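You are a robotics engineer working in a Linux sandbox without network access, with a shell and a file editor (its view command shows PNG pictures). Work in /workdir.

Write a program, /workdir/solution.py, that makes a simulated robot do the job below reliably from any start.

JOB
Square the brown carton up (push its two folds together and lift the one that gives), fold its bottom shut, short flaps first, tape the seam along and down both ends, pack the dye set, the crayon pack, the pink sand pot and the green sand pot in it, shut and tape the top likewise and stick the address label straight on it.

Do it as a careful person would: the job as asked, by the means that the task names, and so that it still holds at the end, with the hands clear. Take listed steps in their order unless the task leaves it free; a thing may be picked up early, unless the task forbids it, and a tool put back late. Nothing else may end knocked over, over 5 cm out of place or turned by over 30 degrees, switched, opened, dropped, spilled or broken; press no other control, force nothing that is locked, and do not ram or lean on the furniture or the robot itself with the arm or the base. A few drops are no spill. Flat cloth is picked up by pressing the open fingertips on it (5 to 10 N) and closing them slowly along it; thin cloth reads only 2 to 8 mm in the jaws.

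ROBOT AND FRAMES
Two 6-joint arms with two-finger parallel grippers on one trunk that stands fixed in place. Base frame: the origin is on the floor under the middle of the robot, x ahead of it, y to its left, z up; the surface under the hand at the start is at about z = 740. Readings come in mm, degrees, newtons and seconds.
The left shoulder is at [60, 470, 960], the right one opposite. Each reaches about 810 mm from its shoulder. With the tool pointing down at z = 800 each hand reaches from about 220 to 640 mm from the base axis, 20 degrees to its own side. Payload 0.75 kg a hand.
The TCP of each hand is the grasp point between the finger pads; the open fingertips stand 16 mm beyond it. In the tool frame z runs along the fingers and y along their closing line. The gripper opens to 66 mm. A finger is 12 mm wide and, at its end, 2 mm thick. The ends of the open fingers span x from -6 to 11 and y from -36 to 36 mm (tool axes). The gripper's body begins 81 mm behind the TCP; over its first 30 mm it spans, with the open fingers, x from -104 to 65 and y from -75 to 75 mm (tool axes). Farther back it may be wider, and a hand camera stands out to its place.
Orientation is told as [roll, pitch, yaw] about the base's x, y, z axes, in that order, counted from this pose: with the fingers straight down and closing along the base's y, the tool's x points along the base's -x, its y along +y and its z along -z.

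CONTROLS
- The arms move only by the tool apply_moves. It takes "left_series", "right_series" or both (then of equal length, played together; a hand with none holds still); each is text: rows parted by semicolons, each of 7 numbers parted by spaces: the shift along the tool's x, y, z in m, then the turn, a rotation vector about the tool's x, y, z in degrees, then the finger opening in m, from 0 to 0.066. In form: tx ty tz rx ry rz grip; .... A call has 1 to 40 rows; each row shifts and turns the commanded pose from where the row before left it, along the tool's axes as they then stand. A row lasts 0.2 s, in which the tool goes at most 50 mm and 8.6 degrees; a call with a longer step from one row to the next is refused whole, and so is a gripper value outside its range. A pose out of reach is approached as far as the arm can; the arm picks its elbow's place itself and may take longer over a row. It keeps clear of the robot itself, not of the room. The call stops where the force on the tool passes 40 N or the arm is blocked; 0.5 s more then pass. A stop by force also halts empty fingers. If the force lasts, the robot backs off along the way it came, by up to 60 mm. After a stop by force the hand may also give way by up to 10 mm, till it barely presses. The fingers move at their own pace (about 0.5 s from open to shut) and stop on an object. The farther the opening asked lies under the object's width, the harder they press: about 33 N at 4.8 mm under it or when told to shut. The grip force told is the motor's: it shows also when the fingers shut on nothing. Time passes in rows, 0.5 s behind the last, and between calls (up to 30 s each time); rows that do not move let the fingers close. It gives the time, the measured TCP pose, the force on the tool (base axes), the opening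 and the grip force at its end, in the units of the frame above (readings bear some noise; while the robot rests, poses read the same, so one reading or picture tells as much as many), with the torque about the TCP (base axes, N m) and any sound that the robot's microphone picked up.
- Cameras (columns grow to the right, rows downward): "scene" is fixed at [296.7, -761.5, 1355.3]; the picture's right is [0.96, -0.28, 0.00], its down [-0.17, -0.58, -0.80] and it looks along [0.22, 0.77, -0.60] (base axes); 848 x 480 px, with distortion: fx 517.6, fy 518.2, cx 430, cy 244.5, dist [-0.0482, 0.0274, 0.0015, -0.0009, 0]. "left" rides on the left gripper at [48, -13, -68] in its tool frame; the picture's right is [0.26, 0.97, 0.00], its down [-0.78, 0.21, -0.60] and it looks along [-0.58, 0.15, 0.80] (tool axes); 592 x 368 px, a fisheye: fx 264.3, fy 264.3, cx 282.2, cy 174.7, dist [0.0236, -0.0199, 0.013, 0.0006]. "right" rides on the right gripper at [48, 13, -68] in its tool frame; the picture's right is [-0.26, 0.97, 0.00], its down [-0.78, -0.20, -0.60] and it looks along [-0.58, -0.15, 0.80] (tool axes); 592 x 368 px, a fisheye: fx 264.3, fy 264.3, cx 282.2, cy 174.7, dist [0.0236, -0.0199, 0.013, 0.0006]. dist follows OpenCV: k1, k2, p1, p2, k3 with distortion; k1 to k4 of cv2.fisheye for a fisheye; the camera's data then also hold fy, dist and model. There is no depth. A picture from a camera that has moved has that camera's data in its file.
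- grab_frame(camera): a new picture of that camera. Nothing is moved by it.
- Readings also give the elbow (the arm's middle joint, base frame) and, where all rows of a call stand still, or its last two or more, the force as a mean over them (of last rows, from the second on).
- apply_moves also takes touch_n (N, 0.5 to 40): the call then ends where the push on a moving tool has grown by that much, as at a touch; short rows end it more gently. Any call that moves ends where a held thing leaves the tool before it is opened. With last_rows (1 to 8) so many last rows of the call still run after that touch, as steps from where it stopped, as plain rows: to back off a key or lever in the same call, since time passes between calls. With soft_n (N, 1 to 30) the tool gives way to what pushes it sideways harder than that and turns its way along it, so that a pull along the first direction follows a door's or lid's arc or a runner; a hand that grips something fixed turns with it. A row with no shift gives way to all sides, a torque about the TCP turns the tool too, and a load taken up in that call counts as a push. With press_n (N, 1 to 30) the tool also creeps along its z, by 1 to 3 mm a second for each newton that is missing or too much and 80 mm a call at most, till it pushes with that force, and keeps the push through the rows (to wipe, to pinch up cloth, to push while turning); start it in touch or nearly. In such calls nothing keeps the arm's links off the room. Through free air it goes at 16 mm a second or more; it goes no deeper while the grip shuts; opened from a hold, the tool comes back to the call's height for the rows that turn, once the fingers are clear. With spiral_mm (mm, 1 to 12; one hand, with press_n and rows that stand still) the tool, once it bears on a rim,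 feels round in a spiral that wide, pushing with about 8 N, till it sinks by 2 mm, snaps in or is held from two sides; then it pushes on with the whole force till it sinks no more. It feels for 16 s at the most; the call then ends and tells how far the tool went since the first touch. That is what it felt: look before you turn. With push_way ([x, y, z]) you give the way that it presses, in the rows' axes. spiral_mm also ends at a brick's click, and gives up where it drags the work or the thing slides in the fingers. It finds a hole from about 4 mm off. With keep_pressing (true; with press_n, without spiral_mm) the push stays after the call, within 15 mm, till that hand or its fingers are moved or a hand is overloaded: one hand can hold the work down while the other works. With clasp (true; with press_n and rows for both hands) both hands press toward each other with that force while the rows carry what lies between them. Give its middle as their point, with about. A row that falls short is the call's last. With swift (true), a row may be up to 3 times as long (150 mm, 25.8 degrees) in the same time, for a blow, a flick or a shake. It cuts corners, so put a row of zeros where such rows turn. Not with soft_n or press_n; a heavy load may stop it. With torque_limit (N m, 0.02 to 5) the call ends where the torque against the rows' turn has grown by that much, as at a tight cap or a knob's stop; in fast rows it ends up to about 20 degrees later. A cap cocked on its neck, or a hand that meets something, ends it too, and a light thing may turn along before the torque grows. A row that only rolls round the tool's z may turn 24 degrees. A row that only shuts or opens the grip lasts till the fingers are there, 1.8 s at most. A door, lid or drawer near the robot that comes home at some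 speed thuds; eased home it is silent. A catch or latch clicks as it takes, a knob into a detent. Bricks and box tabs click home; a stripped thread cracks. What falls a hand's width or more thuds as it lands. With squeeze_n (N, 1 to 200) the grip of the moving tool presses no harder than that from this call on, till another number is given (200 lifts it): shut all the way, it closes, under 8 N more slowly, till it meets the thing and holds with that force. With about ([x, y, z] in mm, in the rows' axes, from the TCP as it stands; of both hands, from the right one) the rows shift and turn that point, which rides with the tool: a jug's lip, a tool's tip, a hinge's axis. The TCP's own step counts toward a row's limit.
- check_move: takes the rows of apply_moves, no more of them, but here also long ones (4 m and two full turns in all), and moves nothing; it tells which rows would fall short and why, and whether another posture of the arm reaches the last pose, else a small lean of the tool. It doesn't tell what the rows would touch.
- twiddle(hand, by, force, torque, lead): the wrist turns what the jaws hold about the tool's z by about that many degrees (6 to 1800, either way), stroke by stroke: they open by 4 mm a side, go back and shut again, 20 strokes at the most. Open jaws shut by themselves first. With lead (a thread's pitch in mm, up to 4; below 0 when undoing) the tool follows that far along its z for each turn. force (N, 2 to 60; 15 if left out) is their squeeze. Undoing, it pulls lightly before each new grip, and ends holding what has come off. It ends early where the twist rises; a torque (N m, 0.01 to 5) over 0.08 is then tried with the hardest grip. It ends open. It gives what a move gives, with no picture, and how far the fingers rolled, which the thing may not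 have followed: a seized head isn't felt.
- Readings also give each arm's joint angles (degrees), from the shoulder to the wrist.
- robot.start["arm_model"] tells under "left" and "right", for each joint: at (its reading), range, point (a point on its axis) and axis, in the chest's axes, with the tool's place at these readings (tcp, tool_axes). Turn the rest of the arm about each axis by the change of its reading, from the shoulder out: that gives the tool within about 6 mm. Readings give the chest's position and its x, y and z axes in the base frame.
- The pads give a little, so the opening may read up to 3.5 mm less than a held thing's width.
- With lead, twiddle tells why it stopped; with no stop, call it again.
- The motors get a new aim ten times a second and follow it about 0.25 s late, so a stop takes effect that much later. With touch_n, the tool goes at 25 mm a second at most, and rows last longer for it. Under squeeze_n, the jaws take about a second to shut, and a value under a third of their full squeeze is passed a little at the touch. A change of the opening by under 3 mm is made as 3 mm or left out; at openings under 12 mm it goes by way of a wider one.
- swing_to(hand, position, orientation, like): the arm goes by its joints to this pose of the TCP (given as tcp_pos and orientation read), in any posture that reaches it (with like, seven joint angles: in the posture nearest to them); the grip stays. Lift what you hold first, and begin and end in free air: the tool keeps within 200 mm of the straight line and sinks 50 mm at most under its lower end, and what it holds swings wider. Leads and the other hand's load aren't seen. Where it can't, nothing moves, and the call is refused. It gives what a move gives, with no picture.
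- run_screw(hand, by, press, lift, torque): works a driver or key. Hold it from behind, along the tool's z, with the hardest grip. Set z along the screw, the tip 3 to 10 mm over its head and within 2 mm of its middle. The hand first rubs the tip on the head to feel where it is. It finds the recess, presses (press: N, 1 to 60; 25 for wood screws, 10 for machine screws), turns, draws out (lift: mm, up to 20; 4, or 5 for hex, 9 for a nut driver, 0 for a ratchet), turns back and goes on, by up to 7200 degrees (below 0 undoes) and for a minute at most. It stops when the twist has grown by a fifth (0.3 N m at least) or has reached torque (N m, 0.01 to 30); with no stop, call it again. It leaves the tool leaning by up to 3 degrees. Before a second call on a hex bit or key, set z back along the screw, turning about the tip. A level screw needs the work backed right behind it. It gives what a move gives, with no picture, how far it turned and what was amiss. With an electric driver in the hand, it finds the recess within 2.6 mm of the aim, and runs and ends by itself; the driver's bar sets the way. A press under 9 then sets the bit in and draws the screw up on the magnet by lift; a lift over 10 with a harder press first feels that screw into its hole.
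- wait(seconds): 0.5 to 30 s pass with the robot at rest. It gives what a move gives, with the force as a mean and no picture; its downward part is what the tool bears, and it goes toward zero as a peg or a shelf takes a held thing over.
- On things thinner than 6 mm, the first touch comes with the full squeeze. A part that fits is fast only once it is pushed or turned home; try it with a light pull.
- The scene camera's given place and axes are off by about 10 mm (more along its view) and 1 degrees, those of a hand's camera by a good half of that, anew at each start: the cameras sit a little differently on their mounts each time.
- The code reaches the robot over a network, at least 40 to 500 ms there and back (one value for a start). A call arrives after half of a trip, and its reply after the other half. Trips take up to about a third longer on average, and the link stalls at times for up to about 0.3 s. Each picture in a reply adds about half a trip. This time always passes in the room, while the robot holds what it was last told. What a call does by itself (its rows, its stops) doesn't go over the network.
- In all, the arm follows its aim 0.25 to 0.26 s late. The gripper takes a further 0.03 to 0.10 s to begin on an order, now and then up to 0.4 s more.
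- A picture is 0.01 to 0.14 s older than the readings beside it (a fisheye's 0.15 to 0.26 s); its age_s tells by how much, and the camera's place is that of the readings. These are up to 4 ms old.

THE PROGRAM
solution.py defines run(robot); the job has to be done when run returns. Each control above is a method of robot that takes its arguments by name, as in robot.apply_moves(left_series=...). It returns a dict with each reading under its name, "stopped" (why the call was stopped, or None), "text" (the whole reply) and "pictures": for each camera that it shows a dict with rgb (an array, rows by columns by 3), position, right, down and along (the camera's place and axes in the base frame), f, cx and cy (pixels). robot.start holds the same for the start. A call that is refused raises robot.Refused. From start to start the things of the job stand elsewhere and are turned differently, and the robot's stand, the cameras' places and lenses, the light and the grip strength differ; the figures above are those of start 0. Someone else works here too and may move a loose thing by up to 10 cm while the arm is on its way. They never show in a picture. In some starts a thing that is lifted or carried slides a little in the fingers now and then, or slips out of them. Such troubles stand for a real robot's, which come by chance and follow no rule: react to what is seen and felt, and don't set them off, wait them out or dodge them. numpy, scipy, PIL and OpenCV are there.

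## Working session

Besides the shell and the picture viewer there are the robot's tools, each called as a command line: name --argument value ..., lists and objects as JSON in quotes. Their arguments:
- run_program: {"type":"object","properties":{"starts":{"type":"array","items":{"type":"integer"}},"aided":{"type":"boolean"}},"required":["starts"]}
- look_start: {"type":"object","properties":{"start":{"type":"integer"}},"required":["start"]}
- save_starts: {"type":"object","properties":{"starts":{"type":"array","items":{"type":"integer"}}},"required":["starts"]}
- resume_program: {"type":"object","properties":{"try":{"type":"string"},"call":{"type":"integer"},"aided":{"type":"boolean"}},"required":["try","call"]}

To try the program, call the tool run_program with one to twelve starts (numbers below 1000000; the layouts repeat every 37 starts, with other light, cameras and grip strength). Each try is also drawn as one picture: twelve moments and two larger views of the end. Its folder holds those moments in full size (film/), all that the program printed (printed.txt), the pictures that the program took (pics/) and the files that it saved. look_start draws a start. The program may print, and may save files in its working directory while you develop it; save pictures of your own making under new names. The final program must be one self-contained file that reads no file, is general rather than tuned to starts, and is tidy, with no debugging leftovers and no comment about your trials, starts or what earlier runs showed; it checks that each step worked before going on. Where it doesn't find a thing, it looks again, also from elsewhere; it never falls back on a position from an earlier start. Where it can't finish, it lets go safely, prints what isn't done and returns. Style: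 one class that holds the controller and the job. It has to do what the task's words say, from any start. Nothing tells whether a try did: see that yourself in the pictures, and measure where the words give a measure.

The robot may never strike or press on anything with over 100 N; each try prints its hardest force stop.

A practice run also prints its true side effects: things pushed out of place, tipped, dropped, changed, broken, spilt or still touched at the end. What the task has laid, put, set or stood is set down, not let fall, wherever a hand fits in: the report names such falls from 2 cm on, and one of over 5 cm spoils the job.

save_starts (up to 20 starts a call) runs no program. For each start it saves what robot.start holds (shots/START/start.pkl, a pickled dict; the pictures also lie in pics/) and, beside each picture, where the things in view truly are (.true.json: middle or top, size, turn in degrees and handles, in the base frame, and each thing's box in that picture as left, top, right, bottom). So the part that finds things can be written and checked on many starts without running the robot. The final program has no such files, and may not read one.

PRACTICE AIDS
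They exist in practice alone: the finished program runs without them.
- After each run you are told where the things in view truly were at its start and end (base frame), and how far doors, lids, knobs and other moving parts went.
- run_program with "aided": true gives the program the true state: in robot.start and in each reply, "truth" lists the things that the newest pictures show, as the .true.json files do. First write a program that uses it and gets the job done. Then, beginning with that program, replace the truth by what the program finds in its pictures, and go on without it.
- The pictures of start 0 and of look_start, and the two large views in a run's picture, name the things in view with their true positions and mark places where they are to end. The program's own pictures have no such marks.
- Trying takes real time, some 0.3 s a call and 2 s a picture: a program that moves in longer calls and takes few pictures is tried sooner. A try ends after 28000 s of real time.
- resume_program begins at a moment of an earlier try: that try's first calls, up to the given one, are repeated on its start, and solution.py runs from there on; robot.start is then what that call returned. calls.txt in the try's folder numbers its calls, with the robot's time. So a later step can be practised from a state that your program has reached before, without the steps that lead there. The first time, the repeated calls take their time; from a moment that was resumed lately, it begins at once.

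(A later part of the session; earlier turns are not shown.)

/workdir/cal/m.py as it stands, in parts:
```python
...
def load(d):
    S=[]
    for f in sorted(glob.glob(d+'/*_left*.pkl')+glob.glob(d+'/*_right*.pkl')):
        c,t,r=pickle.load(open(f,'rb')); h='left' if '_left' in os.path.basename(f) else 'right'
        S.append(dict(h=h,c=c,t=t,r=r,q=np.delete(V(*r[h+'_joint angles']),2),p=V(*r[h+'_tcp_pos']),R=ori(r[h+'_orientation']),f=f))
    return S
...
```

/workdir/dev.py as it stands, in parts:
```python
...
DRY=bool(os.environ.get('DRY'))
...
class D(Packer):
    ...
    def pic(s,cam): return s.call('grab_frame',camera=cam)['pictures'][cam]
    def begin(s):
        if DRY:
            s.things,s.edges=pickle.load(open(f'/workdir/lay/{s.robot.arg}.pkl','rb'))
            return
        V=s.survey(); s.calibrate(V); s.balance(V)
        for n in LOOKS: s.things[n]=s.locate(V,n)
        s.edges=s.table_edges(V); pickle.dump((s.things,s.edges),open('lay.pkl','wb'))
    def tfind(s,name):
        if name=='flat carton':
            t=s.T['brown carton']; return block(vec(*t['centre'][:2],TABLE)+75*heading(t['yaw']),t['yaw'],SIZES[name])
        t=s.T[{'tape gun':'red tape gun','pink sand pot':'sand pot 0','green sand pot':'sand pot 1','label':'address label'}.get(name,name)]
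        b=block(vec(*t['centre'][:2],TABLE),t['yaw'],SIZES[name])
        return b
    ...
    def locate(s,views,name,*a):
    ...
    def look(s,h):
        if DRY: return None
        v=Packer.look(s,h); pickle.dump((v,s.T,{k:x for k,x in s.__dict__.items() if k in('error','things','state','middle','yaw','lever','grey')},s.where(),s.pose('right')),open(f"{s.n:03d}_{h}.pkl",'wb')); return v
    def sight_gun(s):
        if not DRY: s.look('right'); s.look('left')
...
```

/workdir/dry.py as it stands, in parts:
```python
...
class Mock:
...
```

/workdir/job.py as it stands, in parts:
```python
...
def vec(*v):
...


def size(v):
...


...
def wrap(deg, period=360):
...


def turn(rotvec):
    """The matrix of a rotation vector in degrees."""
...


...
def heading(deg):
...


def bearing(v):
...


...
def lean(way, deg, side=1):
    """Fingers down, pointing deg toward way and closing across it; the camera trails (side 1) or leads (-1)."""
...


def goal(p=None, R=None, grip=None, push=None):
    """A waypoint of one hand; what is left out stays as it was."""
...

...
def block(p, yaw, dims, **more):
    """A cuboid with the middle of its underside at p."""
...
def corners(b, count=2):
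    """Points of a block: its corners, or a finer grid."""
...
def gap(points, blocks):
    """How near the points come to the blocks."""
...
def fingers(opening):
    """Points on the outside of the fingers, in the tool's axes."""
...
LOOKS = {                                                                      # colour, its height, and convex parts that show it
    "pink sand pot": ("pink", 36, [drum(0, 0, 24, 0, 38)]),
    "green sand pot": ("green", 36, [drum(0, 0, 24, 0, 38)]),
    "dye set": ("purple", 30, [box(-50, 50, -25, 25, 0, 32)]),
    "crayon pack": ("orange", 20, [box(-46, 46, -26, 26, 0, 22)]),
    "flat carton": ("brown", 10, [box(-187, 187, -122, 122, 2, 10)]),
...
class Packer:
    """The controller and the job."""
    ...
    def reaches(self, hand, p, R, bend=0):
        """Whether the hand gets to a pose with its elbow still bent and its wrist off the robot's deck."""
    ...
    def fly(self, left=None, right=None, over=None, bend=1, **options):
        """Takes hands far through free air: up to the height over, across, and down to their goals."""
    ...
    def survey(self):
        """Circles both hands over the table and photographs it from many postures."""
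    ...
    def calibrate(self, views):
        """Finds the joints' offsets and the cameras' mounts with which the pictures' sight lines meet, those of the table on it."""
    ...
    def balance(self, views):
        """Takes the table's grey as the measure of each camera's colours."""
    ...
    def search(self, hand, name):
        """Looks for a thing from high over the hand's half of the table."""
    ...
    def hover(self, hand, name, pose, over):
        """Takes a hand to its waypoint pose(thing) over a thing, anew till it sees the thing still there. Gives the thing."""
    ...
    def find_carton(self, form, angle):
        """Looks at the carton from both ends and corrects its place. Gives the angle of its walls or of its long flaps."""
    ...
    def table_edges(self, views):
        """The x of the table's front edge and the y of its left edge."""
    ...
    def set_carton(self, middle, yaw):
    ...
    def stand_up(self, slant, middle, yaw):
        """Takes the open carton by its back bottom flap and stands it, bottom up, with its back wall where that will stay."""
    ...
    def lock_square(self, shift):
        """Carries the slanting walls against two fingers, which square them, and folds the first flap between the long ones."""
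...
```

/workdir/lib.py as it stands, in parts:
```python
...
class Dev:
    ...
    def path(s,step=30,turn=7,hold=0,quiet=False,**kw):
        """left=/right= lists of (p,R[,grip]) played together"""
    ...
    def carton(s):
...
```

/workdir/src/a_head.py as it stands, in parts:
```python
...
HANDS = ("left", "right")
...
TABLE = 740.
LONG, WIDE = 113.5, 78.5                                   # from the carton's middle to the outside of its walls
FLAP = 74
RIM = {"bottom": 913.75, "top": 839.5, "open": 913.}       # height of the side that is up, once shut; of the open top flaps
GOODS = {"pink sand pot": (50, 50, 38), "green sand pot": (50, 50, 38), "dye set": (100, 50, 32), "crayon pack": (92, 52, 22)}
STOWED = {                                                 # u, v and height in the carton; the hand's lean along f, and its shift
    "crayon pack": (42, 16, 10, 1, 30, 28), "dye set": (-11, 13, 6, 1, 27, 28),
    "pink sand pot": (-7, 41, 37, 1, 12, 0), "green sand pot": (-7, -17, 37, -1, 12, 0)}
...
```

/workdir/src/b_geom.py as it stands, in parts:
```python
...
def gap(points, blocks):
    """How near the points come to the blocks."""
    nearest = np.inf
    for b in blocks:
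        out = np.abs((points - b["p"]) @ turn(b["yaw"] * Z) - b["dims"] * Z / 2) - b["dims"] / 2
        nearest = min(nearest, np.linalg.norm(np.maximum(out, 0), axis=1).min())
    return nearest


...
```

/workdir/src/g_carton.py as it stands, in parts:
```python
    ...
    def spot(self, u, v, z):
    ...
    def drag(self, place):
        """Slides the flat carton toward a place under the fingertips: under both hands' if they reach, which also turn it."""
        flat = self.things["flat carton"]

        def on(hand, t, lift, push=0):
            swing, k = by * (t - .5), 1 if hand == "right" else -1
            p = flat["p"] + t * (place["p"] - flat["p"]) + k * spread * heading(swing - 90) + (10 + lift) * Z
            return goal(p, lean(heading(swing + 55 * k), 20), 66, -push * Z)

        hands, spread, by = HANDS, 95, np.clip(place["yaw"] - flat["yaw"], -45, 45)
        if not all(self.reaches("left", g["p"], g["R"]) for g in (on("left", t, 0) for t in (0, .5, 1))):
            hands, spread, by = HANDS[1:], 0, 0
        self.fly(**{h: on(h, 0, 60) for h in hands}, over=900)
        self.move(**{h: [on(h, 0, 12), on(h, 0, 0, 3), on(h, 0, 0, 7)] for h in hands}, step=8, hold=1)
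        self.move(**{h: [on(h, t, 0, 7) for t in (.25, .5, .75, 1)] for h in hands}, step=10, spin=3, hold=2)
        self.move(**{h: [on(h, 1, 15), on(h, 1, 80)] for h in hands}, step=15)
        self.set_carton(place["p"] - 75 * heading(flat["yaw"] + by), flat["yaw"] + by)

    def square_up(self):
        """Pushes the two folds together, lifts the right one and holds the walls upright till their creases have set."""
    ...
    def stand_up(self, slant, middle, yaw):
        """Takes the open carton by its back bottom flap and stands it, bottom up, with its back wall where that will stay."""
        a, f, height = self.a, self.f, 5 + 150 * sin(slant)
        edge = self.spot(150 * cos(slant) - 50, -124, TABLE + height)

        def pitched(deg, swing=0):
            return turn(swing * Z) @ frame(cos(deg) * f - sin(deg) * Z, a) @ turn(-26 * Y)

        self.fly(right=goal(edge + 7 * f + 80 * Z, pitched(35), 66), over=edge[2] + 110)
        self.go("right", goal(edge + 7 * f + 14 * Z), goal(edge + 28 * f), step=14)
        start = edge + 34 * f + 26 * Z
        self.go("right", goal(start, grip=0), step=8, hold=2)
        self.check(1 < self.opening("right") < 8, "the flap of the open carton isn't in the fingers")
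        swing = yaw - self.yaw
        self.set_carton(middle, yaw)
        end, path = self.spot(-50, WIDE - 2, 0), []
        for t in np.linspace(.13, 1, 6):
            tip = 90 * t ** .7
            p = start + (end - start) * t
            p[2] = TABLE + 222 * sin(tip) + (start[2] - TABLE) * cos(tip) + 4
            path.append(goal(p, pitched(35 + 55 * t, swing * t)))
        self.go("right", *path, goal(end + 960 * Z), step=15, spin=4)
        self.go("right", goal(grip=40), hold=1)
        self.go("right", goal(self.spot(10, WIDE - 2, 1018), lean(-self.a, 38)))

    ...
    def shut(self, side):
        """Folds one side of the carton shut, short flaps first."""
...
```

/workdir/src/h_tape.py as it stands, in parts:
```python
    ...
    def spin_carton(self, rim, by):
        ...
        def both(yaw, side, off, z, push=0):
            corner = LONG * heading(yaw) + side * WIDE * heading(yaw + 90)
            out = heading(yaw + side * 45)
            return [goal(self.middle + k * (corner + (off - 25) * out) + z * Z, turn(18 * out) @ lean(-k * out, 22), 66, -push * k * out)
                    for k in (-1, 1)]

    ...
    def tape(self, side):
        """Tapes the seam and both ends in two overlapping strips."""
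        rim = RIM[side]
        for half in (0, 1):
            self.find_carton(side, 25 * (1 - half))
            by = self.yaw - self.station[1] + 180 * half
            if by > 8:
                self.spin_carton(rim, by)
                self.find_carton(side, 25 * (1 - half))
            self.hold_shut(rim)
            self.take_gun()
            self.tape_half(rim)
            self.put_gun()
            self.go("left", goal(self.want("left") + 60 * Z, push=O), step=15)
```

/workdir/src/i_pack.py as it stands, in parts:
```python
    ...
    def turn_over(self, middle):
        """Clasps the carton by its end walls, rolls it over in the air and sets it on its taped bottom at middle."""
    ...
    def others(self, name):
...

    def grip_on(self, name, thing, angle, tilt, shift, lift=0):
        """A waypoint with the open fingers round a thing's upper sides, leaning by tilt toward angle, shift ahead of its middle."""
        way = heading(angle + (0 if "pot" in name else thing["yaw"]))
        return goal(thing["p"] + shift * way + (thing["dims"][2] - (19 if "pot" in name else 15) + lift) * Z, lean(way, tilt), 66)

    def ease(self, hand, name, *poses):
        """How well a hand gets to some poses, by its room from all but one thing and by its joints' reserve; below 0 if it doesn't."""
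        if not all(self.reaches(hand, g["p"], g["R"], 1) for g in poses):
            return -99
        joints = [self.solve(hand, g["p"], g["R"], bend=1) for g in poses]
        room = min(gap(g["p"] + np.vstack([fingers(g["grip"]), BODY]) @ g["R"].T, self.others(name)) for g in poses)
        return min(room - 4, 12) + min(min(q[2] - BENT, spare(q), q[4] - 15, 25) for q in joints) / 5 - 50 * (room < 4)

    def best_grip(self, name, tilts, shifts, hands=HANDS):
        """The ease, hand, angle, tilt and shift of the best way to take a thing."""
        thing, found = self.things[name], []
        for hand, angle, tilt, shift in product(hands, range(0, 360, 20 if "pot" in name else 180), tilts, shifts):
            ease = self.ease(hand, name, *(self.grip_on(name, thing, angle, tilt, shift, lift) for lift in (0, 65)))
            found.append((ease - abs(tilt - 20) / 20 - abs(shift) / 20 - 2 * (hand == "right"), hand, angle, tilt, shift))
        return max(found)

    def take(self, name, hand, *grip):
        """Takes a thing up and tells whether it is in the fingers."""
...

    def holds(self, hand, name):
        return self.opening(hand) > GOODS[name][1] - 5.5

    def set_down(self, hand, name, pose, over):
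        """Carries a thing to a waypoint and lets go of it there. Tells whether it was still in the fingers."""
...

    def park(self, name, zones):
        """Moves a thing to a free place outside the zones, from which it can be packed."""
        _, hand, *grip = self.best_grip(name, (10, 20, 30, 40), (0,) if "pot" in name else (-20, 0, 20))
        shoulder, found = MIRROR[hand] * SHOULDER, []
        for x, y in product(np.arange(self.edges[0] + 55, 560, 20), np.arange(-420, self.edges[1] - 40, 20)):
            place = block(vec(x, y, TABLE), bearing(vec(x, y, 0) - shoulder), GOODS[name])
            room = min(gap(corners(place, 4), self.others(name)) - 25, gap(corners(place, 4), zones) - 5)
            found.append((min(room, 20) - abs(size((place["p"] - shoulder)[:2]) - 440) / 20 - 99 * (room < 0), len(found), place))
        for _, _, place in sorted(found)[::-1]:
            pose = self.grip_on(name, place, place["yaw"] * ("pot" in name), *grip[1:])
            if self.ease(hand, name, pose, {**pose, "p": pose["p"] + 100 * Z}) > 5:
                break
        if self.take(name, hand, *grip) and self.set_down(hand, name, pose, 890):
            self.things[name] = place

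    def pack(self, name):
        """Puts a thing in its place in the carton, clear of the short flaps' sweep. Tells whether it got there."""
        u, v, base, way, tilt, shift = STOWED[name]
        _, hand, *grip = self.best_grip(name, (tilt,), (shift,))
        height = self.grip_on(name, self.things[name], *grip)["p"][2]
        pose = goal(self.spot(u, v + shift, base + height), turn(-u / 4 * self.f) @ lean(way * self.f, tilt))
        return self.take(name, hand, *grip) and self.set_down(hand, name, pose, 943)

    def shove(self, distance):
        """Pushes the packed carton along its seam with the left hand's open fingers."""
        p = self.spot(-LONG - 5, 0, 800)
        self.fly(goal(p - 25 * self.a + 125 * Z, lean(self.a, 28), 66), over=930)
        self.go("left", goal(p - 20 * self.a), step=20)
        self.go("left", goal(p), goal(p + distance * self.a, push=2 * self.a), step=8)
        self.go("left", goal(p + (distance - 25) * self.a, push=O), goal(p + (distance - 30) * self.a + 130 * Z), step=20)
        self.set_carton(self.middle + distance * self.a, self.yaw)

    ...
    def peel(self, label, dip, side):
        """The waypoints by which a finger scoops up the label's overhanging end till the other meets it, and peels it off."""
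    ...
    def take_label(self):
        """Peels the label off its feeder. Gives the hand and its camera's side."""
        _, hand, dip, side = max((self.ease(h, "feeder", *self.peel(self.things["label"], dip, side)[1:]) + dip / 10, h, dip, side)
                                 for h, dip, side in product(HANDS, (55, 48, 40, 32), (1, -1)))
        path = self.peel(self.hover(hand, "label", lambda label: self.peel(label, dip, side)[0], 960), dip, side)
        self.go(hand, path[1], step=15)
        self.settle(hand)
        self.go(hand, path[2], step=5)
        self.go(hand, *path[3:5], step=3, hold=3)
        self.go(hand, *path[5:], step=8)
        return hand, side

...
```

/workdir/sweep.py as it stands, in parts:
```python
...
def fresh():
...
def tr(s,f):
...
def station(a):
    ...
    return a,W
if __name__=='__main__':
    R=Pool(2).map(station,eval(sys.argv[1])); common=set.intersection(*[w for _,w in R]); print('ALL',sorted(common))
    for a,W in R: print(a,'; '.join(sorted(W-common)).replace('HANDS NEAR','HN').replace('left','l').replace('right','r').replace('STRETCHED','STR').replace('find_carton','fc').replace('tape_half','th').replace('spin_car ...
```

```bash
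cd /workdir; sed -i 's/lean(-k \* out, 22), 66/lean(-k * out, 22 + 9 * k * out[0]), 66/' src/h_tape.py; cat >> sweep.py <<'E'
E
python3 - <<'E'
s=open('/workdir/sweep.py').read()
s=s.replace("if __name__","""def flat(a):
    x,y,yaw=a; s=fresh(); s.set_carton(vec(x,y,0)-75*heading(yaw),yaw); tr(s,s.square_up); tr(s,lambda:s.find_carton('lying',45))
    tr(s,lambda:s.stand_up(45,vec(378,-5,0)+120*heading(-82),-82)); tr(s,lambda:s.find_carton('standing',45)); tr(s,lambda:s.lock_square(120))
    return a,s.W
if __name__""").replace("map(station,eval(sys.argv[1]))","map(eval(sys.argv[2]),eval(sys.argv[1]))")
open('/workdir/sweep.py','w').write(s)
E
export OMP_NUM_THREADS=1; python3 sweep.py "[(x,y,-82) for x in (350,375,400,415) for y in (-45,-10,20)]" station | sed 's/[bt]:HN [0-9]*@[a-z_]*;* *//g';  python3 sweep.py "[(x,y,w) for x in (350,390,430,480,520) for y in (-220,-140,-60) for w in (-105,-88,-70)]" flat
```

```text
ALL ['t:HANDS NEAR 0@fold_long', 't:HANDS NEAR 10@fold_long', 't:HANDS NEAR 10@pinch']
(350, -45, -82) b:HN -10@fold_short; b:HN -10@pinch; t:HN -10@pinch; t:l DECK@spin; t:r DECK@spin
(350, -10, -82) t:l DECK@spin; t:r DECK@spin
(350, 20, -82) l LIMIT@turn_over; t:l DECK@spin; t:r DECK@spin
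(375, -45, -82) 
(375, -10, -82) 
(375, 20, -82) b:FAIL@spin r; 
(400, -45, -82) b:FAIL@fold_short l 
(400, -10, -82) b:FAIL@spin r; 
(400, 20, -82) b:FAIL@spin r; t:FAIL@spin r
(415, -45, -82) b:FAIL@fold_short l ; b:FAIL@spin r
(415, -10, -82) b:FAIL@spin r; t:FAIL@spin r
(415, 20, -82) b:FAIL@fold_short r; b:FAIL@spin r; t:FAIL@spin r
ALL []
(350, -220, -105) HN 10@stand_up; r DECK@stand_up; r LIMIT@square_up
(350, -220, -88) r DECK@stand_up
(350, -220, -70) l DECK@square_up; l SINGULAR@square_up; r DECK@stand_up; r SINGULAR@stand_up
(350, -140, -105) r DECK@square_up; r DECK@stand_up; r LIMIT@square_up; r SINGULAR@square_up
(350, -140, -88) r DECK@stand_up
(350, -140, -70) l DECK@square_up; l SINGULAR@square_up; r DECK@stand_up; r SINGULAR@stand_up
(350, -60, -105) r DECK@stand_up; r LIMIT@square_up
(350, -60, -88) r DECK@stand_up
(350, -60, -70) l DECK@square_up; l SINGULAR@square_up; r DECK@stand_up
(390, -220, -105) HN 0@stand_up; HN 10@stand_up; l LIMIT@square_up; l TABLE@square_up; r DECK@stand_up
(390, -220, -88) r DECK@stand_up
(390, -220, -70) FAIL@stand_up r; l SINGULAR@square_up
(390, -140, -105) r DECK@stand_up
(390, -140, -88) r DECK@stand_up
(390, -140, -70) l SINGULAR@square_up; r SINGULAR@stand_up
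(390, -60, -105) r DECK@stand_up
(390, -60, -88) r DECK@stand_up
(390, -60, -70) l LIMIT@square_up; r SINGULAR@stand_up
(430, -220, -105) FAIL@square_up l ; HN 10@stand_up
(430, -220, -88) HN 10@stand_up
(430, -220, -70) l LIMIT@fc; l LIMIT@square_up; l SINGULAR@square_up
(430, -140, -105) 
(430, -140, -88) 
(430, -140, -70) FAIL@pinch r; FAIL@stand_up r
(430, -60, -105) 
(430, -60, -88) 
(430, -60, -70) r SINGULAR@stand_up
(480, -220, -105) FAIL@fc l ; FAIL@square_up l 
(480, -220, -88) HN 10@stand_up; l TABLE@square_up; r SINGULAR@stand_up
(480, -220, -70) HN 10@stand_up
(480, -140, -105) FAIL@square_up l ; l LIMIT@square_up
(480, -140, -88) 
(480, -140, -70) r SINGULAR@stand_up
(480, -60, -105) 
(480, -60, -88) 
(480, -60, -70) FAIL@pinch r; FAIL@stand_up r
(520, -220, -105) FAIL@fc l ; FAIL@square_up l 
(520, -220, -88) FAIL@square_up l ; HN 0@stand_up; HN 10@stand_up; l LIMIT@square_up; r LIMIT@stand_up; r SINGULAR@stand_up
(520, -220, -70) FAIL@square_up r; HN 10@stand_up; r LIMIT@square_up
(520, -140, -105) FAIL@square_up l 
(520, -140, -88) r SINGULAR@stand_up
(520, -140, -70) r LIMIT@square_up
(520, -60, -105) FAIL@square_up l ; l LIMIT@square_up
(520, -60, -88) 
(520, -60, -70) FAIL@square_up r; r LIMIT@fc; r LIMIT@square_up; r LIMIT@stand_up; r SINGULAR@stand_up
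```

```bash
cd /workdir; sed -i 's/lean(-k \* out, 22 + 9 \* k \* out\[0\]), 66/lean(-k * out, 13), 66/' src/h_tape.py
python3 - <<'E'
def sub(f,a,b):
    s=open(f).read(); assert a in s,(f,a); open(f,'w').write(s.replace(a,b,1))
sub('src/g_carton.py','''        self.fly(right=goal(edge + 7 * f + 80 * Z, pitched(35), 66), over=edge[2] + 110)
''','''        first = next((deg for deg in (35, 42) if self.reaches("right", edge, pitched(deg))), 49)
        self.fly(right=goal(edge + 7 * f + 80 * Z, pitched(first), 66), over=edge[2] + 110)
''')
sub('src/g_carton.py','start = edge + 34 * f + 26 * Z','start = edge + 34 * f + (first - 9) * Z')
sub('src/g_carton.py','pitched(35 + 55 * t, swing * t)','pitched(first + (90 - first) * t, swing * t)')
sub('src/i_pack.py','''        u, v, base, way, tilt, shift = STOWED[name]
        _, hand, *grip = self.best_grip(name, (tilt,), (shift,))
        height = self.grip_on(name, self.things[name], *grip)["p"][2]
        pose = goal(self.spot(u, v + shift, base + height), turn(-u / 4 * self.f) @ lean(way * self.f, tilt))
        return self.take(name, hand, *grip) and self.set_down(hand, name, pose, 943)
''','''        _, hand, *grip = self.packing_grip(name)
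        return self.take(name, hand, *grip) and self.set_down(hand, name, self.stowed(name), 943)
''')
sub('src/i_pack.py','''    def pack(self, name):
        """Puts a thing in its place in the carton, clear of the short flaps' sweep. Tells whether it got there."""''','''    def stowed(self, name):
        """The waypoint at which a thing is let go in the carton, clear of the short flaps' sweep."""
        u, v, base, way, tilt, shift = STOWED[name]
        height = self.grip_on(name, self.things[name], 0, 0, 0, base)["p"][2]
        return goal(self.spot(u, v + shift, height), turn(-u / 4 * self.f) @ lean(way * self.f, tilt))

    def packing_grip(self, name):
        return self.best_grip(name, STOWED[name][4:5], STOWED[name][5:])

    def pack(self, name):
        """Puts a thing in its place in the carton. Tells whether it got there."""''')
sub('src/i_pack.py','''        _, hand, dip, side = max((self.ease(h, "feeder", *self.peel(self.things["label"], dip, side)[1:]) + dip / 10, h, dip, side)
                                 for h, dip, side in product(HANDS, (55, 48, 40, 32), (1, -1)))
''','''        for distance in (0, 50, 100, 150):
            self.things["carton"] = block(self.spot(distance, 0, TABLE), self.yaw, (2 * LONG + 20, 2 * WIDE + 10, 105))
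            ease, hand, dip, side = max((self.ease(h, "label", *self.peel(self.things["label"], dip, side)[1:3]) + dip / 10, h, dip, side)
                                        for h, dip, side in product(HANDS, (55, 48, 40, 32), (1, -1)))
            if ease > 8:
                break
        if distance:
            self.shove(distance)
            self.find_carton("top", 0)
''')
sub('src/i_pack.py','''        for x, y in product(np.arange(self.edges[0] + 55, 560, 20), np.arange(-420, self.edges[1] - 40, 20)):''','''        for x, y in product(np.arange(max(self.edges[0] + 50, 250), 580, 20), np.arange(-420, self.edges[1] - 35, 20)):''')
E
cat > src/j_job.py <<'E'

    # ------------------------------------------------------------------ the job

    def check(self, good, trouble):
        if not good:
            raise RuntimeError(trouble)

    def take_stock(self):
        """Calibrates the arms and finds everything on the table."""
        views = self.survey()
        self.calibrate(views)
        self.balance(views)
        self.edges = self.table_edges(views)
        for name in LOOKS:
            if not self.locate(views, name):
                self.search("right" if name in ("tape gun", "flat carton") else "left", name)

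    def fixtures(self):
        label = self.things["label"]
        self.things["feeder"] = block(label["p"] + 26 * heading(label["yaw"] + 90), label["yaw"], (120, 118, 74))
        return [self.things[name] for name in ("label", "feeder", "tape gun")]

    def choose_station(self):
        """Where the carton is worked on, and how far left of that it is packed. Gives the zones that this takes."""
        fixed, found = self.fixtures(), []
        for x, y in product(range(350, 411, 10), range(-50, 21, 10)):
            self.set_carton(vec(x, y), SEAM)
            above = [(vec(*g["p"][:2], 943) - d * self.a, g["R"], d) for g in map(self.stowed, GOODS) for d in range(0, 120, 10)]
            aside = max((d + 10 for p, R, d in above if not self.reaches("left", p, R)), default=0)
            zones = [block(self.spot(0, 0, TABLE), SEAM + k, (280, 116, 99)) for k in (0, 45, 90, 135)]
            zones += [block(self.spot(u, 0, TABLE), SEAM, dims) for u, dims in (
                (30, (400, 170, 99)), (-aside, (240, 170, 99)), (-aside - 180, (140, 60, 99)))]
            room = min(gap(corners(b, 7), zones) for b in fixed)
            cost = abs(x - 378) / 4 + abs(y + 5) / 8 + 4 * (aside > 0) + max(self.edges[0] + 100 - x, 0) / 2 - 2 * min(room, 18)
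            found.append((cost, x, y, aside, zones))
        _, x, y, self.aside, zones = min(found)
        self.station = vec(x, y, 0)
        return zones

    def squaring_ease(self, flat):
        """How well the hands can square the carton up where it lies."""
        a, (x, y, _) = heading(flat["yaw"]), flat["p"]
        near, far = flat["p"] - 195 * a, flat["p"] + 197 * a
        room = min(gap(corners(b, 7), [flat]) for b in self.things.values())
        return (min(self.ease("left", None, goal(near, lean(a, 30), 66), goal(near + 11 * Z, lean(a, 52), 66)),
                    self.ease("right", None, goal(far, lean(-a, 42), 66)), 4 * room - 8, 13)
                - max(abs(flat["yaw"] + 90) - 7, 0) - max(abs(x - 440) - 35, 0) / 4 - max(self.edges[0] + 110 - x, -190 - y, 0) / 4)

    def choose_place(self):
        """Where the carton is squared up."""
        things, flat, found = self.things, self.things["flat carton"], []
        self.things = dict(enumerate(self.fixtures()))
        for x, y, yaw in product(range(380, 481, 20), range(-240, -39, 20), (-97, -90, -83)):
            place = block(vec(x, y, TABLE), yaw, flat["dims"])
            cost = size(place["p"] - flat["p"]) / 60 + abs(yaw + 90) / 7 + abs(x - 440) / 40 + 3
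            found.append((self.squaring_ease(place) - cost, len(found), place))
        place = max(found + [(self.squaring_ease(flat), -1, flat)])[2]
        self.things = things
        return place

    def make_room(self):
        """Moves the goods out of the way of the carton and the hands, and the flat carton to where it can be squared up."""
        flat, place = self.things["flat carton"], self.choose_place()
        zones = self.choose_station() + [{**place, "dims": vec(680, 110, 99)}]
        zones += [block(flat["p"] + t * (place["p"] - flat["p"]), flat["yaw"] + t * (place["yaw"] - flat["yaw"]), (380, 250, 99))
                  for t in np.linspace(.25, 1, 4)]
        for _ in range(10):
            amiss = [name for name in GOODS if gap(corners(self.things[name], 4), zones) < 3 or self.packing_grip(name)[0] < 0]
            if not amiss:
                break
            self.park(max(amiss, key=lambda name: self.things[name]["p"][1]), zones)
        self.check(not amiss, "there is no room to work")
        for _ in range(6):
            flat = self.things["flat carton"]
            self.set_carton(flat["p"] - 75 * heading(flat["yaw"]), flat["yaw"])
            self.find_carton("lying", 2)
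            flat.update(p=self.spot(75, 0, TABLE), yaw=self.yaw)
            if size(flat["p"] - place["p"]) < 12 and abs(flat["yaw"] - place["yaw"]) < 4:
                break
            self.drag(place)
        del self.things["flat carton"]

    def erect(self):
        self.square_up()
        slant = self.find_carton("lying", 45)
        self.check(slant > 25, "the carton hasn't opened")
        self.stand_up(slant, self.station + 120 * heading(SEAM), SEAM)
        self.find_carton("standing", slant)
        self.lock_square(120)

    def fill(self):
        self.find_carton("bottom", 0)
        self.turn_over(self.station - self.aside * heading(SEAM))
        self.find_carton("open", 0)
        self.things["carton"] = block(self.spot(0, 0, TABLE), self.yaw, (2 * LONG, 2 * WIDE, 175))
        for name in STOWED:
            self.check(any(self.pack(name) for _ in range(3)), f"the {name} isn't in the carton")
            del self.things[name]
        if self.aside:
            self.shove(self.aside)
        self.find_carton("open", 0)

    def steps(self):
        return (("finding the things", self.take_stock), ("making room", self.make_room), ("squaring the carton up", self.erect),
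                ("folding the bottom", lambda: self.shut("bottom")), ("taping the bottom", lambda: self.tape("bottom")),
                ("packing", self.fill), ("folding the top", lambda: self.shut("top")), ("taping the top", lambda: self.tape("top")),
                ("the label", self.stick_label))
E
python3 - <<'E'
def sub(f,a,b):
    s=open(f).read(); assert a in s,(f,a); open(f,'w').write(s.replace(a,b,1))
sub('src/a_head.py','FLAP = 74\n','FLAP = 74\nSEAM = -82                                                 # the bearing of the seam that suits the hands\n')
sub('src/h_tape.py','self.station[1]','SEAM')
sub('src/g_carton.py','''        self.set_carton(place["p"] - 75 * heading(flat["yaw"] + by), flat["yaw"] + by)''','''        flat.update(p=place["p"], yaw=flat["yaw"] + by)''')
sub('src/j_job.py','''        flat, place = self.things["flat carton"], self.choose_place()
''','''        flat, place = self.things["flat carton"], dict(self.choose_place())
        self.gun_home = self.things["tape gun"]
''')
s=open('dev.py').read()
i=s.index('    def begin'); j=s.index('    def tfind')
s=s[:i]+'''    def take_stock(s):
        if DRY: s.things,s.edges=pickle.load(open(f'/workdir/lay/{s.robot.arg}.pkl','rb')); return
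        s.verbose=0; Packer.take_stock(s); s.verbose=1; pickle.dump((s.things,s.edges),open('lay.pkl','wb')); print('EDGES',s.edges,'ERR',s.error)
    def choose_station(s):
        z=Packer.choose_station(s); s.zones=z; print('STATION',s.station,s.aside); return z
    def choose_place(s):
        p=Packer.choose_place(s); f=s.things['flat carton']; s.place=dict(p); print('PLACE',vec(*f['p'][:2],f['yaw']),'->',vec(*p['p'][:2],p['yaw'])); return p
    def park(s,n,z):
        a=s.things[n]['p']; s.zones=z; Packer.park(s,n,z); print('PARKED',n,a[:2],s.things[n]['p'][:2])
    def go_on(s,first=0,last=99):
        for i,(n,f) in enumerate(s.steps()):
            if first<=i<=last:
                if not DRY: print('STEP',i,n,'call',s.n)
                f()
        if not DRY: print('END call',s.n)
'''+s[j:]
s=s.replace("""        if DRY: return None
        v=Packer.look(s,h); pickle""","""        if DRY: return None
        v=Packer.look(s,h)
        if s.verbose: pickle""").replace("""'wb')); return v""","""'wb'))\n        return v""")
open('dev.py','w').write(s)
E
cat > plan.py <<'E'
"""plan.py last starts...: dry run of the job on stored layouts, with a drawing"""
import sys,os; sys.path.insert(0,'/workdir')
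from sweep import *
import copy
def one(i):
    s=D(Mock(str(i))); s.W=set(); o=io.StringIO(); s.take_stock(); T0=copy.deepcopy(s.things); t=time.time()
    with contextlib.redirect_stdout(o):
        tr(s,s.make_room); T1=copy.deepcopy(s.things)
        tr(s,lambda:s.go_on(2,int(sys.argv[1])))
    im=np.full((230,560,3),255,np.uint8); px=lambda P:np.int32(np.c_[(560-P[:,1])/2.4,(720-P[:,0])/2.4])
    def dr(b,c,t=1): cv2.polylines(im,[cv2.convexHull(px(corners(b)))],True,c,t)
    for b in getattr(s,'zones',[]): dr(b,(200,200,200))
    for b in T0.values(): dr(b,(255,0,0))
    for b in T1.values(): dr(b,(0,0,255))
    dr(s.place,(0,160,0)); cv2.polylines(im,[px(vec((720,s.edges[1]),s.edges,(s.edges[0],-780)))],False,0); cv2.putText(im,str(i),(5,15),0,.5,0)
    W=sorted(w for w in s.W if not w.startswith(('HANDS NEAR 10','HANDS NEAR 0@fold_long')))
    return f'{i} '+' '.join(l for l in o.getvalue().split('\n') if l.startswith(('STA','PLA')))+f" parks {o.getvalue().count('PARKED')} {time.time()-t:.0f}s "+'; '.join(W).replace('HANDS NEAR','HN'),im
if __name__=='__main__':
    R=Pool(2).map(one,[int(a) for a in sys.argv[2:]])
    for o,_ in R: print(o)
    I=[r[1] for r in R]; I+=[I[0]*0]*(-len(I)%3); cv2.imwrite('/workdir/v/a.png',np.vstack([np.hstack(I[k:k+3]) for k in range(0,len(I),3)]))
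E
export OMP_NUM_THREADS=1; time python3 plan.py 9 0 1 2 3 4 5 6 7 8 9 10 11 2>&1 | tail -30
```

```text
0 PLACE [ 445.9 -213.8 -104. ] -> [ 440. -140.  -90.] STATION [380.  20.   0.] 0 parks 10 8s FAIL@hover left ; left SINGULAR@set_down
1 PLACE [ 405.5 -226.7  -95. ] -> [ 440. -140.  -90.] STATION [380.  20.   0.] 0 parks 10 9s FAIL@hover left ; left SINGULAR@set_down
2 PLACE [ 429.3 -267.5 -110. ] -> [ 420. -180.  -83.] STATION [370. -50.   0.] 60 parks 10 4s FAIL@find_carton left ; FAIL@square_up left ; left SINGULAR@set_down
3 PLACE [ 473.3 -316.   -67. ] -> [ 420. -180.  -90.] STATION [370.  20.   0.] 0 parks 10 12s HN -10@drag; HN -10@find_carton; HN 0@drag; left DECK@spin_carton; left SINGULAR@square_up; left SINGULAR@take
4 PLACE [ 492.1 -206.1   13. ] -> [ 380. -180.  -83.] STATION [350. -50.   0.] 50 parks 10 5s FAIL@find_carton left ; FAIL@square_up right; left SINGULAR@set_down
5 PLACE [ 450.7 -219.  -113. ] -> [ 440. -100.  -90.] STATION [380.  20.   0.] 0 parks 10 5s FAIL@find_carton left ; FAIL@square_up left ; left SINGULAR@set_down
6 PLACE [ 491.  -212.9  -80. ] -> [ 440. -140.  -90.] STATION [380.  20.   0.] 0 parks 10 8s FAIL@hover left 
7 PLACE [409.1 -30.7 -54. ] -> [380. -40. -83.] STATION [380.  20.   0.] 0 parks 10 9s FAIL@hover left ; right SINGULAR@put_gun; right SINGULAR@take_gun
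8 PLACE [ 410. -200.  -90.] -> [ 420. -140.  -83.] STATION [380. -20.   0.] 40 parks 10 9s FAIL@hover left 
9 PLACE [ 433.1 -138.9  -93. ] -> [420. -80. -90.] STATION [380.  20.   0.] 0 parks 2 9s FAIL@hover left ; left SINGULAR@take
10 PLACE [ 347.3 -293.   -89. ] -> [ 380. -180.  -83.] STATION [380.  20.   0.] 0 parks 10 9s FAIL@hover left ; HN 0@drag; HN 0@find_carton; left DECK@take; left SINGULAR@set_down; left SINGULAR@take
11 PLACE [ 374.8 -255.9  -57. ] -> [ 380. -200.  -90.] STATION [380.  20.   0.] 0 parks 10 6s FAIL@stand_up right; left DECK@square_up; left LIMIT@find_carton; left LIMIT@square_up; left SINGULAR@square_up
real	0m49.328s
user	1m32.036s
sys	0m0.105s
```

View /workdir/v/a.png

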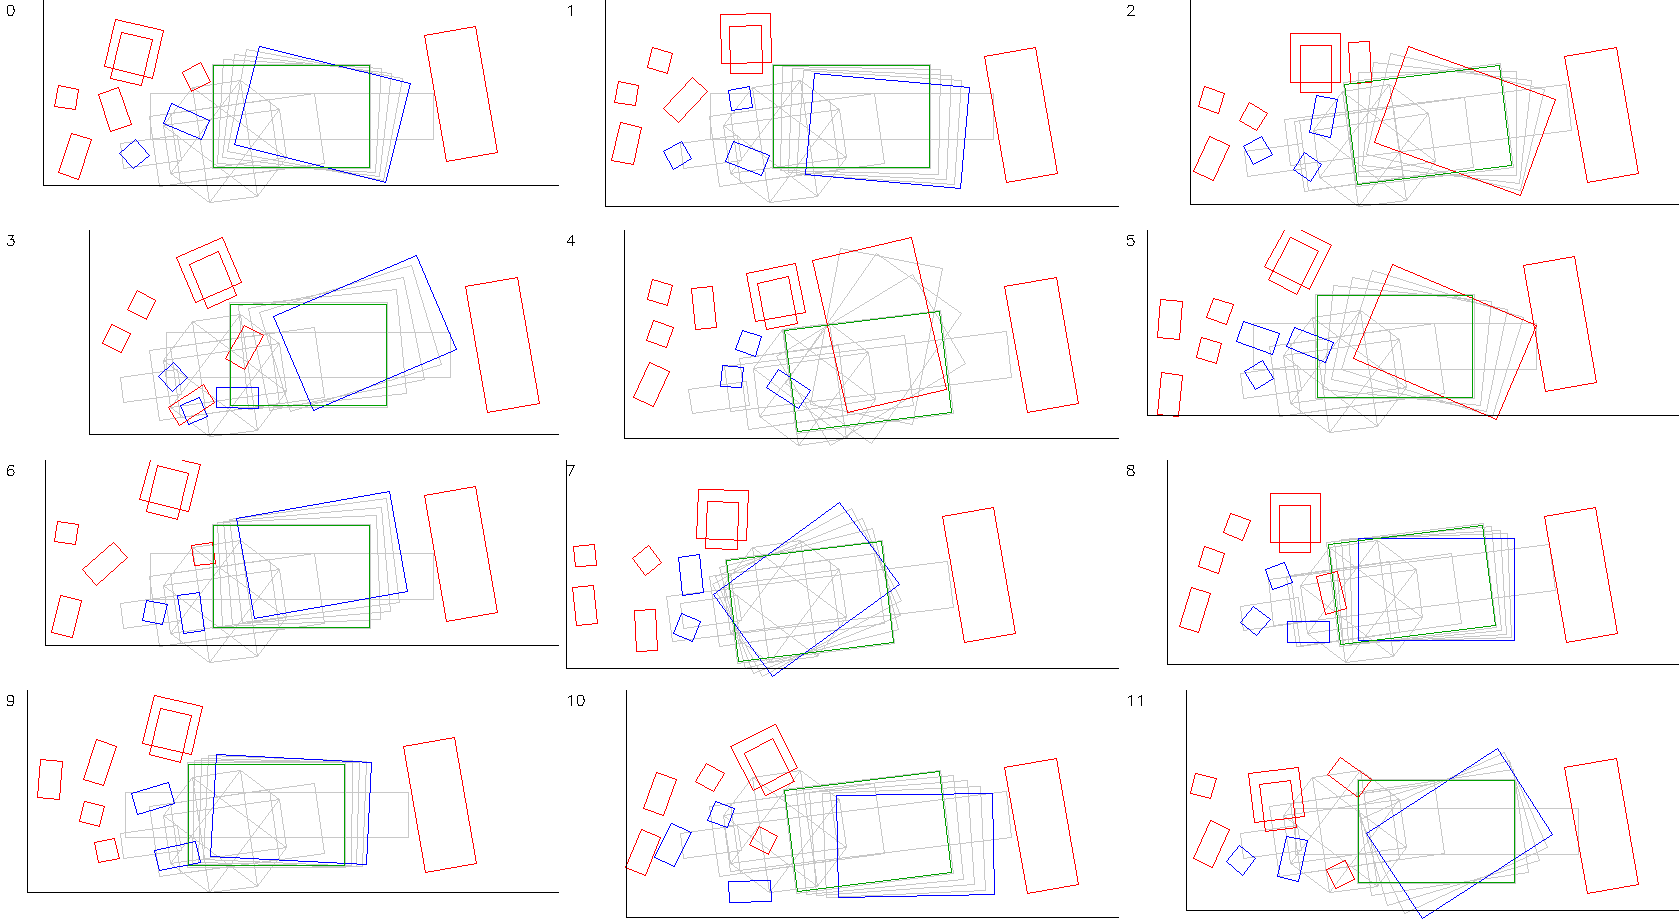

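```bash
cd /workdir; python3 - <<'E'
def sub(f,a,b):
    s=open(f).read(); assert a in s,(f,a); open(f,'w').write(s.replace(a,b,1))
sub('src/b_geom.py','"""How near the points come to the blocks."""','"""How near the points come to the blocks; below 0, how far they lie within."""')
sub('src/b_geom.py','np.linalg.norm(np.maximum(out, 0), axis=1).min())','(np.linalg.norm(np.maximum(out, 0), axis=1) + np.minimum(out[:, :2].max(1), 0) * (out[:, 2] <= 0)).min())')
E
cat > /tmp/a.py <<'E'
import sys; sys.path.insert(0,'/workdir')
from sweep import *
for i in (0,3,8,10):
    s=D(Mock(str(i))); s.W=set(); s.take_stock(); print('--',i)
    P=s.park; n=[0]
    def park(name,z):
        n[0]+=1
        if n[0]<6: print(name,round(gap(corners(s.things[name],4),z)),np.round(s.packing_grip(name)[0]),s.packing_grip(name)[1:],s.best_grip(name,(10,20,30,40),(0,)),end=' '); P(name,z)
    s.park=park; tr(s,s.make_room)
E
python3 /tmp/a.py 2>&1 | sed 's/np.float64//g'| cut -c1-200
```

```text
-- 0
PLACE [ 445.9 -213.8 -104. ] -> [ 440. -140.  -90.]
STATION [380.  20.   0.] 0
pink sand pot -28 17.0 ('left', 220, 12, 0) ((17.0), 'left', 240, 20, 0) PARKED pink sand pot [350. 237.] [485. 400.]
dye set -72 15.0 ('left', 180, 27, 28) ((16.538447281012896), 'left', 180, 20, 0) PARKED dye set [428. 112.] [345. 380.]
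dye set 70 -101.0 ('left', 180, 27, 28) ((11.804186865896396), 'left', 0, 10, 0) PARKED dye set [345. 380.] [345. 380.]
dye set 70 -101.0 ('left', 180, 27, 28) ((11.804186865896396), 'left', 0, 10, 0) PARKED dye set [345. 380.] [345. 380.]
dye set 70 -101.0 ('left', 180, 27, 28) ((11.804186865896396), 'left', 0, 10, 0) PARKED dye set [345. 380.] [345. 380.]
-- 3
PLACE [ 473.3 -316.   -67. ] -> [ 420. -180.  -90.]
STATION [370.  20.   0.] 0
pink sand pot -76 17.0 ('left', 240, 12, 0) ((17.0), 'left', 240, 20, 0) PARKED pink sand pot [367. 145.] [460. 280.]
green sand pot -54 17.0 ('left', 240, 12, 0) ((17.0), 'left', 220, 20, 0) PARKED green sand pot [286.  94.] [540. 220.]
dye set -61 14.0 ('left', 0, 27, 28) ((16.3384892165476), 'left', 0, 20, 0) PARKED dye set [317. -10.] [340. 300.]
dye set 2 -101.0 ('left', 180, 27, 28) ((12.4003412601602), 'left', 0, 10, 0) PARKED dye set [340. 300.] [340. 300.]
dye set 2 -101.0 ('left', 180, 27, 28) ((12.4003412601602), 'left', 0, 10, 0) PARKED dye set [340. 300.] [340. 300.]
-- 8
PLACE [ 410. -200.  -90.] -> [ 420. -140.  -83.]
STATION [380. -20.   0.] 40
pink sand pot -29 17.0 ('left', 220, 12, 0) ((17.0), 'left', 240, 20, 0) PARKED pink sand pot [334. 235.] [480. 340.]
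green sand pot -21 17.0 ('left', 20, 12, 0) ((17.0), 'left', 40, 20, 0) PARKED green sand pot [442. 179.] [560. 280.]
dye set -53 13.0 ('left', 180, 27, 28) ((15.604592134404776), 'left', 0, 10, 0) PARKED dye set [307. 108.] [360. 380.]
dye set 77 -101.0 ('left', 180, 27, 28) ((12.099523740223944), 'left', 0, 10, 0) PARKED dye set [360. 380.] [360. 380.]
dye set 77 -101.0 ('left', 180, 27, 28) ((12.099523740223944), 'left', 0, 10, 0) PARKED dye set [360. 380.] [360. 380.]
-- 10
PLACE [ 347.3 -293.   -89. ] -> [ 380. -180.  -83.]
STATION [350. -50.   0.] 50
green sand pot -5 17.0 ('left', 260, 12, 0) ((17.0), 'left', 260, 20, 0) PARKED green sand pot [421. 173.] [490. 360.]
dye set -17 -101.0 ('left', 180, 27, 28) (-99.0, 'left', 180, 20, 0) PARKED dye set [237. 104.] [490. 240.]
pink sand pot -67 17.0 ('left', 340, 12, 0) ((17.0), 'left', 240, 20, 0) PARKED pink sand pot [359.  71.] [570. 320.]
```

```bash
cd /workdir; python3 - <<'E'
def sub(f,a,b):
    s=open(f).read(); assert a in s,(f,a); open(f,'w').write(s.replace(a,b,1))
s=open('src/i_pack.py').read()
i=s.index('    def grip_on'); j=s.index('    def ease')
s=s[:i]+'''    def grip_on(self, name, thing, grip, lift=0):
        """A waypoint with the open fingers round a thing's upper sides.

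        The grip tells which way the hand leans from the thing's own, by how much, how far ahead of its middle, and how much aside.
        """
        angle, tilt, shift, roll = grip
        way, height = heading(thing["yaw"] + angle), thing["dims"][2] - (19 if "pot" in name else 15)
        return goal(thing["p"] + shift * way + (height + lift) * Z, turn(roll * way) @ lean(way, tilt), 66)

'''+s[j:]
i=s.index('    def best_grip'); j=s.index('    def holds')
s=s[:i]+'''    def best_grip(self, name, thing, *choices):
        """The ease, the hand and the grip of the best way to take a thing, among the given tilts, shifts and rolls."""
        return max((self.ease(hand, name, self.grip_on(name, thing, grip), self.grip_on(name, thing, grip, 65))
                    - (abs(grip[1] - 20) + abs(grip[2]) + 8 * abs(grip[3])) / 20 - 2 * (hand == "right"), hand, grip)
                   for hand, grip in product(HANDS, product(range(0, 360, 20 if "pot" in name else 180), *choices)))

    def packing_grip(self, name, thing):
        return self.best_grip(name, thing, STOWED[name][4:5], STOWED[name][5:], (0,))

    def parking_grip(self, name):
        return self.best_grip(name, self.things[name], (8, 18, 28, 40), *[(0,)] * 2 if "pot" in name else ((-20, 0, 20), (-14, 0, 14)))

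    def take(self, name, hand, grip):
        """Takes a thing up and tells whether it is in the fingers."""
        yaw = self.things[name]["yaw"]

        def pose(thing, lift=65):
            return self.grip_on(name, {**thing, "yaw": yaw + ("pot" not in name) * wrap(thing["yaw"] - yaw, 180)}, grip, lift)

        thing = self.hover(hand, name, pose, 950)
        self.go(hand, pose(thing, 0), step=12)
        self.go(hand, goal(grip=thing["dims"][1] - 7), hold=2)
        self.go(hand, goal(pose(thing, 60)["p"]), step=12)
        return self.holds(hand, name)

'''+s[j:]
i=s.index('    def park('); j=s.index('    def shove')
s=s[:i]+'''    def park(self, name, zones):
        """Moves a thing to a free place outside the zones, from which it can be packed."""
        ease, hand, grip = self.parking_grip(name)
        self.check(ease > -20, f"no hand gets at the {name}")
        shoulder, found = MIRROR[hand] * SHOULDER, []
        for x, y, swing in product(np.arange(max(self.edges[0] + 55, 255), 600, 20), np.arange(-420, self.edges[1] - 35, 20), (0, -50, 50)):
            place = block(vec(x, y, TABLE), bearing(vec(x, y, 0) - shoulder) + swing - grip[0], GOODS[name])
            points = corners(place, 3)
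            room = min(gap(points, self.others(name)) - 18, gap(points, zones) - 8, self.edges[1] - 8 - points[:, 1].max())
            far = size((place["p"] - shoulder)[:2]) - (330 if "pot" in name else 440)
            found.append((min(room, 18) - abs(far) / 20 - abs(swing) / 20 - 99 * (room < 0), len(found), place))
        for score, _, place in sorted(found)[::-1]:
            self.check(score > -90, f"there is no room for the {name}")
            pose = self.grip_on(name, place, grip)
            if self.ease(hand, name, pose, self.grip_on(name, place, grip, 130)) > 8 and self.packing_grip(name, place)[0] > 8:
                break
        if self.take(name, hand, grip) and self.set_down(hand, name, pose, 890):
            self.things[name] = place

    def stowed(self, name):
        """The waypoint at which a thing is let go in the carton, clear of the short flaps' sweep."""
        u, v, base, way, tilt, shift = STOWED[name]
        place = block(self.spot(u, v, TABLE + base), self.yaw, GOODS[name])
        return {**self.grip_on(name, place, (90 * way, tilt, shift, 0)), "R": turn(-u / 4 * self.f) @ lean(way * self.f, tilt)}

    def pack(self, name):
        """Puts a thing in its place in the carton. Tells whether it got there."""
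        _, hand, grip = self.packing_grip(name, self.things[name])
        return self.take(name, hand, grip) and self.set_down(hand, name, self.stowed(name), 943)

'''+s[j:]
s=s.replace("self.peel(self.things[\"label\"], dip, side)[1:3])","self.peel(self.things[\"label\"], dip, side)[:3])")
open('src/i_pack.py','w').write(s)
sub('src/j_job.py','''or self.packing_grip(name)[0] < 0]''','''
                     or self.packing_grip(name, self.things[name])[0] < 0]''')
sub('src/j_job.py','zones) < 3 \n','zones) < 3\n')
sub('src/j_job.py','key=lambda name: self.things[name]["p"][1])','key=lambda name: self.parking_grip(name)[0] - 6 * ("pot" in name))')
s=open('plan.py').read().replace("tr(s,s.make_room); T1","s.check=lambda g,t:g or ('room' in t or 'no hand' in t) and 1/0 if 0 else (None if g or not('room' in t or 'no hand' in t) else Packer.check(s,g,'   '+t[6:]))\n        tr(s,s.make_room); T1")
open('plan.py','w').write(s)
E
export OMP_NUM_THREADS=1; time python3 plan.py 9 0 1 2 3 4 5 6 7 8 9 10 11 2>&1 | tail -30
```

```text
0 PLACE [ 445.9 -213.8 -104. ] -> [ 440. -140.  -90.] STATION [380.  20.   0.] 0 parks 3 12s left LIMIT@take; left LIMIT@take_label; left SINGULAR@set_down
1 PLACE [ 405.5 -226.7  -95. ] -> [ 440. -140.  -90.] STATION [380.  20.   0.] 0 parks 3 12s left SINGULAR@set_down; left SINGULAR@take
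2 PLACE [ 429.3 -267.5 -110. ] -> [ 420. -180.  -83.] STATION [370. -50.   0.] 60 parks 3 9s FAIL@checkis no ; FAIL@hover left ; left SINGULAR@set_down; left SINGULAR@take
3 PLACE [ 473.3 -316.   -67. ] -> [ 420. -180.  -90.] STATION [370.  20.   0.] 0 parks 4 14s HN -10@drag; HN -10@find_carton; HN 0@drag; left DECK@spin_carton; left SINGULAR@set_down; left SINGULAR@square_up; right LIMIT@take_label
4 PLACE [ 492.1 -206.1   13. ] -> [ 380. -180.  -83.] STATION [350. -50.   0.] 50 parks 3 4s FAIL@find_carton left ; FAIL@square_up right; left SINGULAR@set_down
5 PLACE [ 450.7 -219.  -113. ] -> [ 440. -100.  -90.] STATION [380.  20.   0.] 0 parks 3 4s FAIL@find_carton left ; FAIL@square_up left ; left SINGULAR@set_down
6 PLACE [ 491.  -212.9  -80. ] -> [ 440. -140.  -90.] STATION [380.  20.   0.] 0 parks 3 11s left SINGULAR@set_down
7 PLACE [409.1 -30.7 -54. ] -> [380. -40. -83.] STATION [380.  20.   0.] 0 parks 2 11s left SINGULAR@set_down; left SINGULAR@take; right SINGULAR@put_gun; right SINGULAR@take_gun
8 PLACE [ 410. -200.  -90.] -> [ 420. -140.  -83.] STATION [380. -20.   0.] 40 parks 4 13s left SINGULAR@set_down; left SINGULAR@take
9 PLACE [ 433.1 -138.9  -93. ] -> [420. -80. -90.] STATION [380.  20.   0.] 0 parks 2 11s left SINGULAR@take
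10 PLACE [ 347.3 -293.   -89. ] -> [ 380. -180.  -83.] STATION [350. -50.   0.] 50 parks 3 13s FAIL@press left ; HN -10@hover; HN -10@stick_label; HN -10@take_label; HN -20@hover; HN -20@stick_label; HN -20@take_label; HN -30@hover; HN -30@stick_label; HN -30@take_label; HN 0@drag; HN 0@find_carton; HN 0@hover; HN 0@stick_label; HN 0@take_label; left DECK@spin_carton; left DECK@take; left LIMIT@turn_over; left SINGULAR@hover; left SINGULAR@take; right DECK@spin_carton; right LIMIT@put_gun; right LIMIT@tape_half
11 PLACE [ 374.8 -255.9  -57. ] -> [ 380. -200.  -90.] STATION [350. -50.   0.] 50 parks 4 8s FAIL@stand_up right; left DECK@square_up; left LIMIT@find_carton; left LIMIT@square_up; left SINGULAR@set_down; left SINGULAR@square_up
real	1m6.637s
user	2m1.836s
sys	0m0.100s
```

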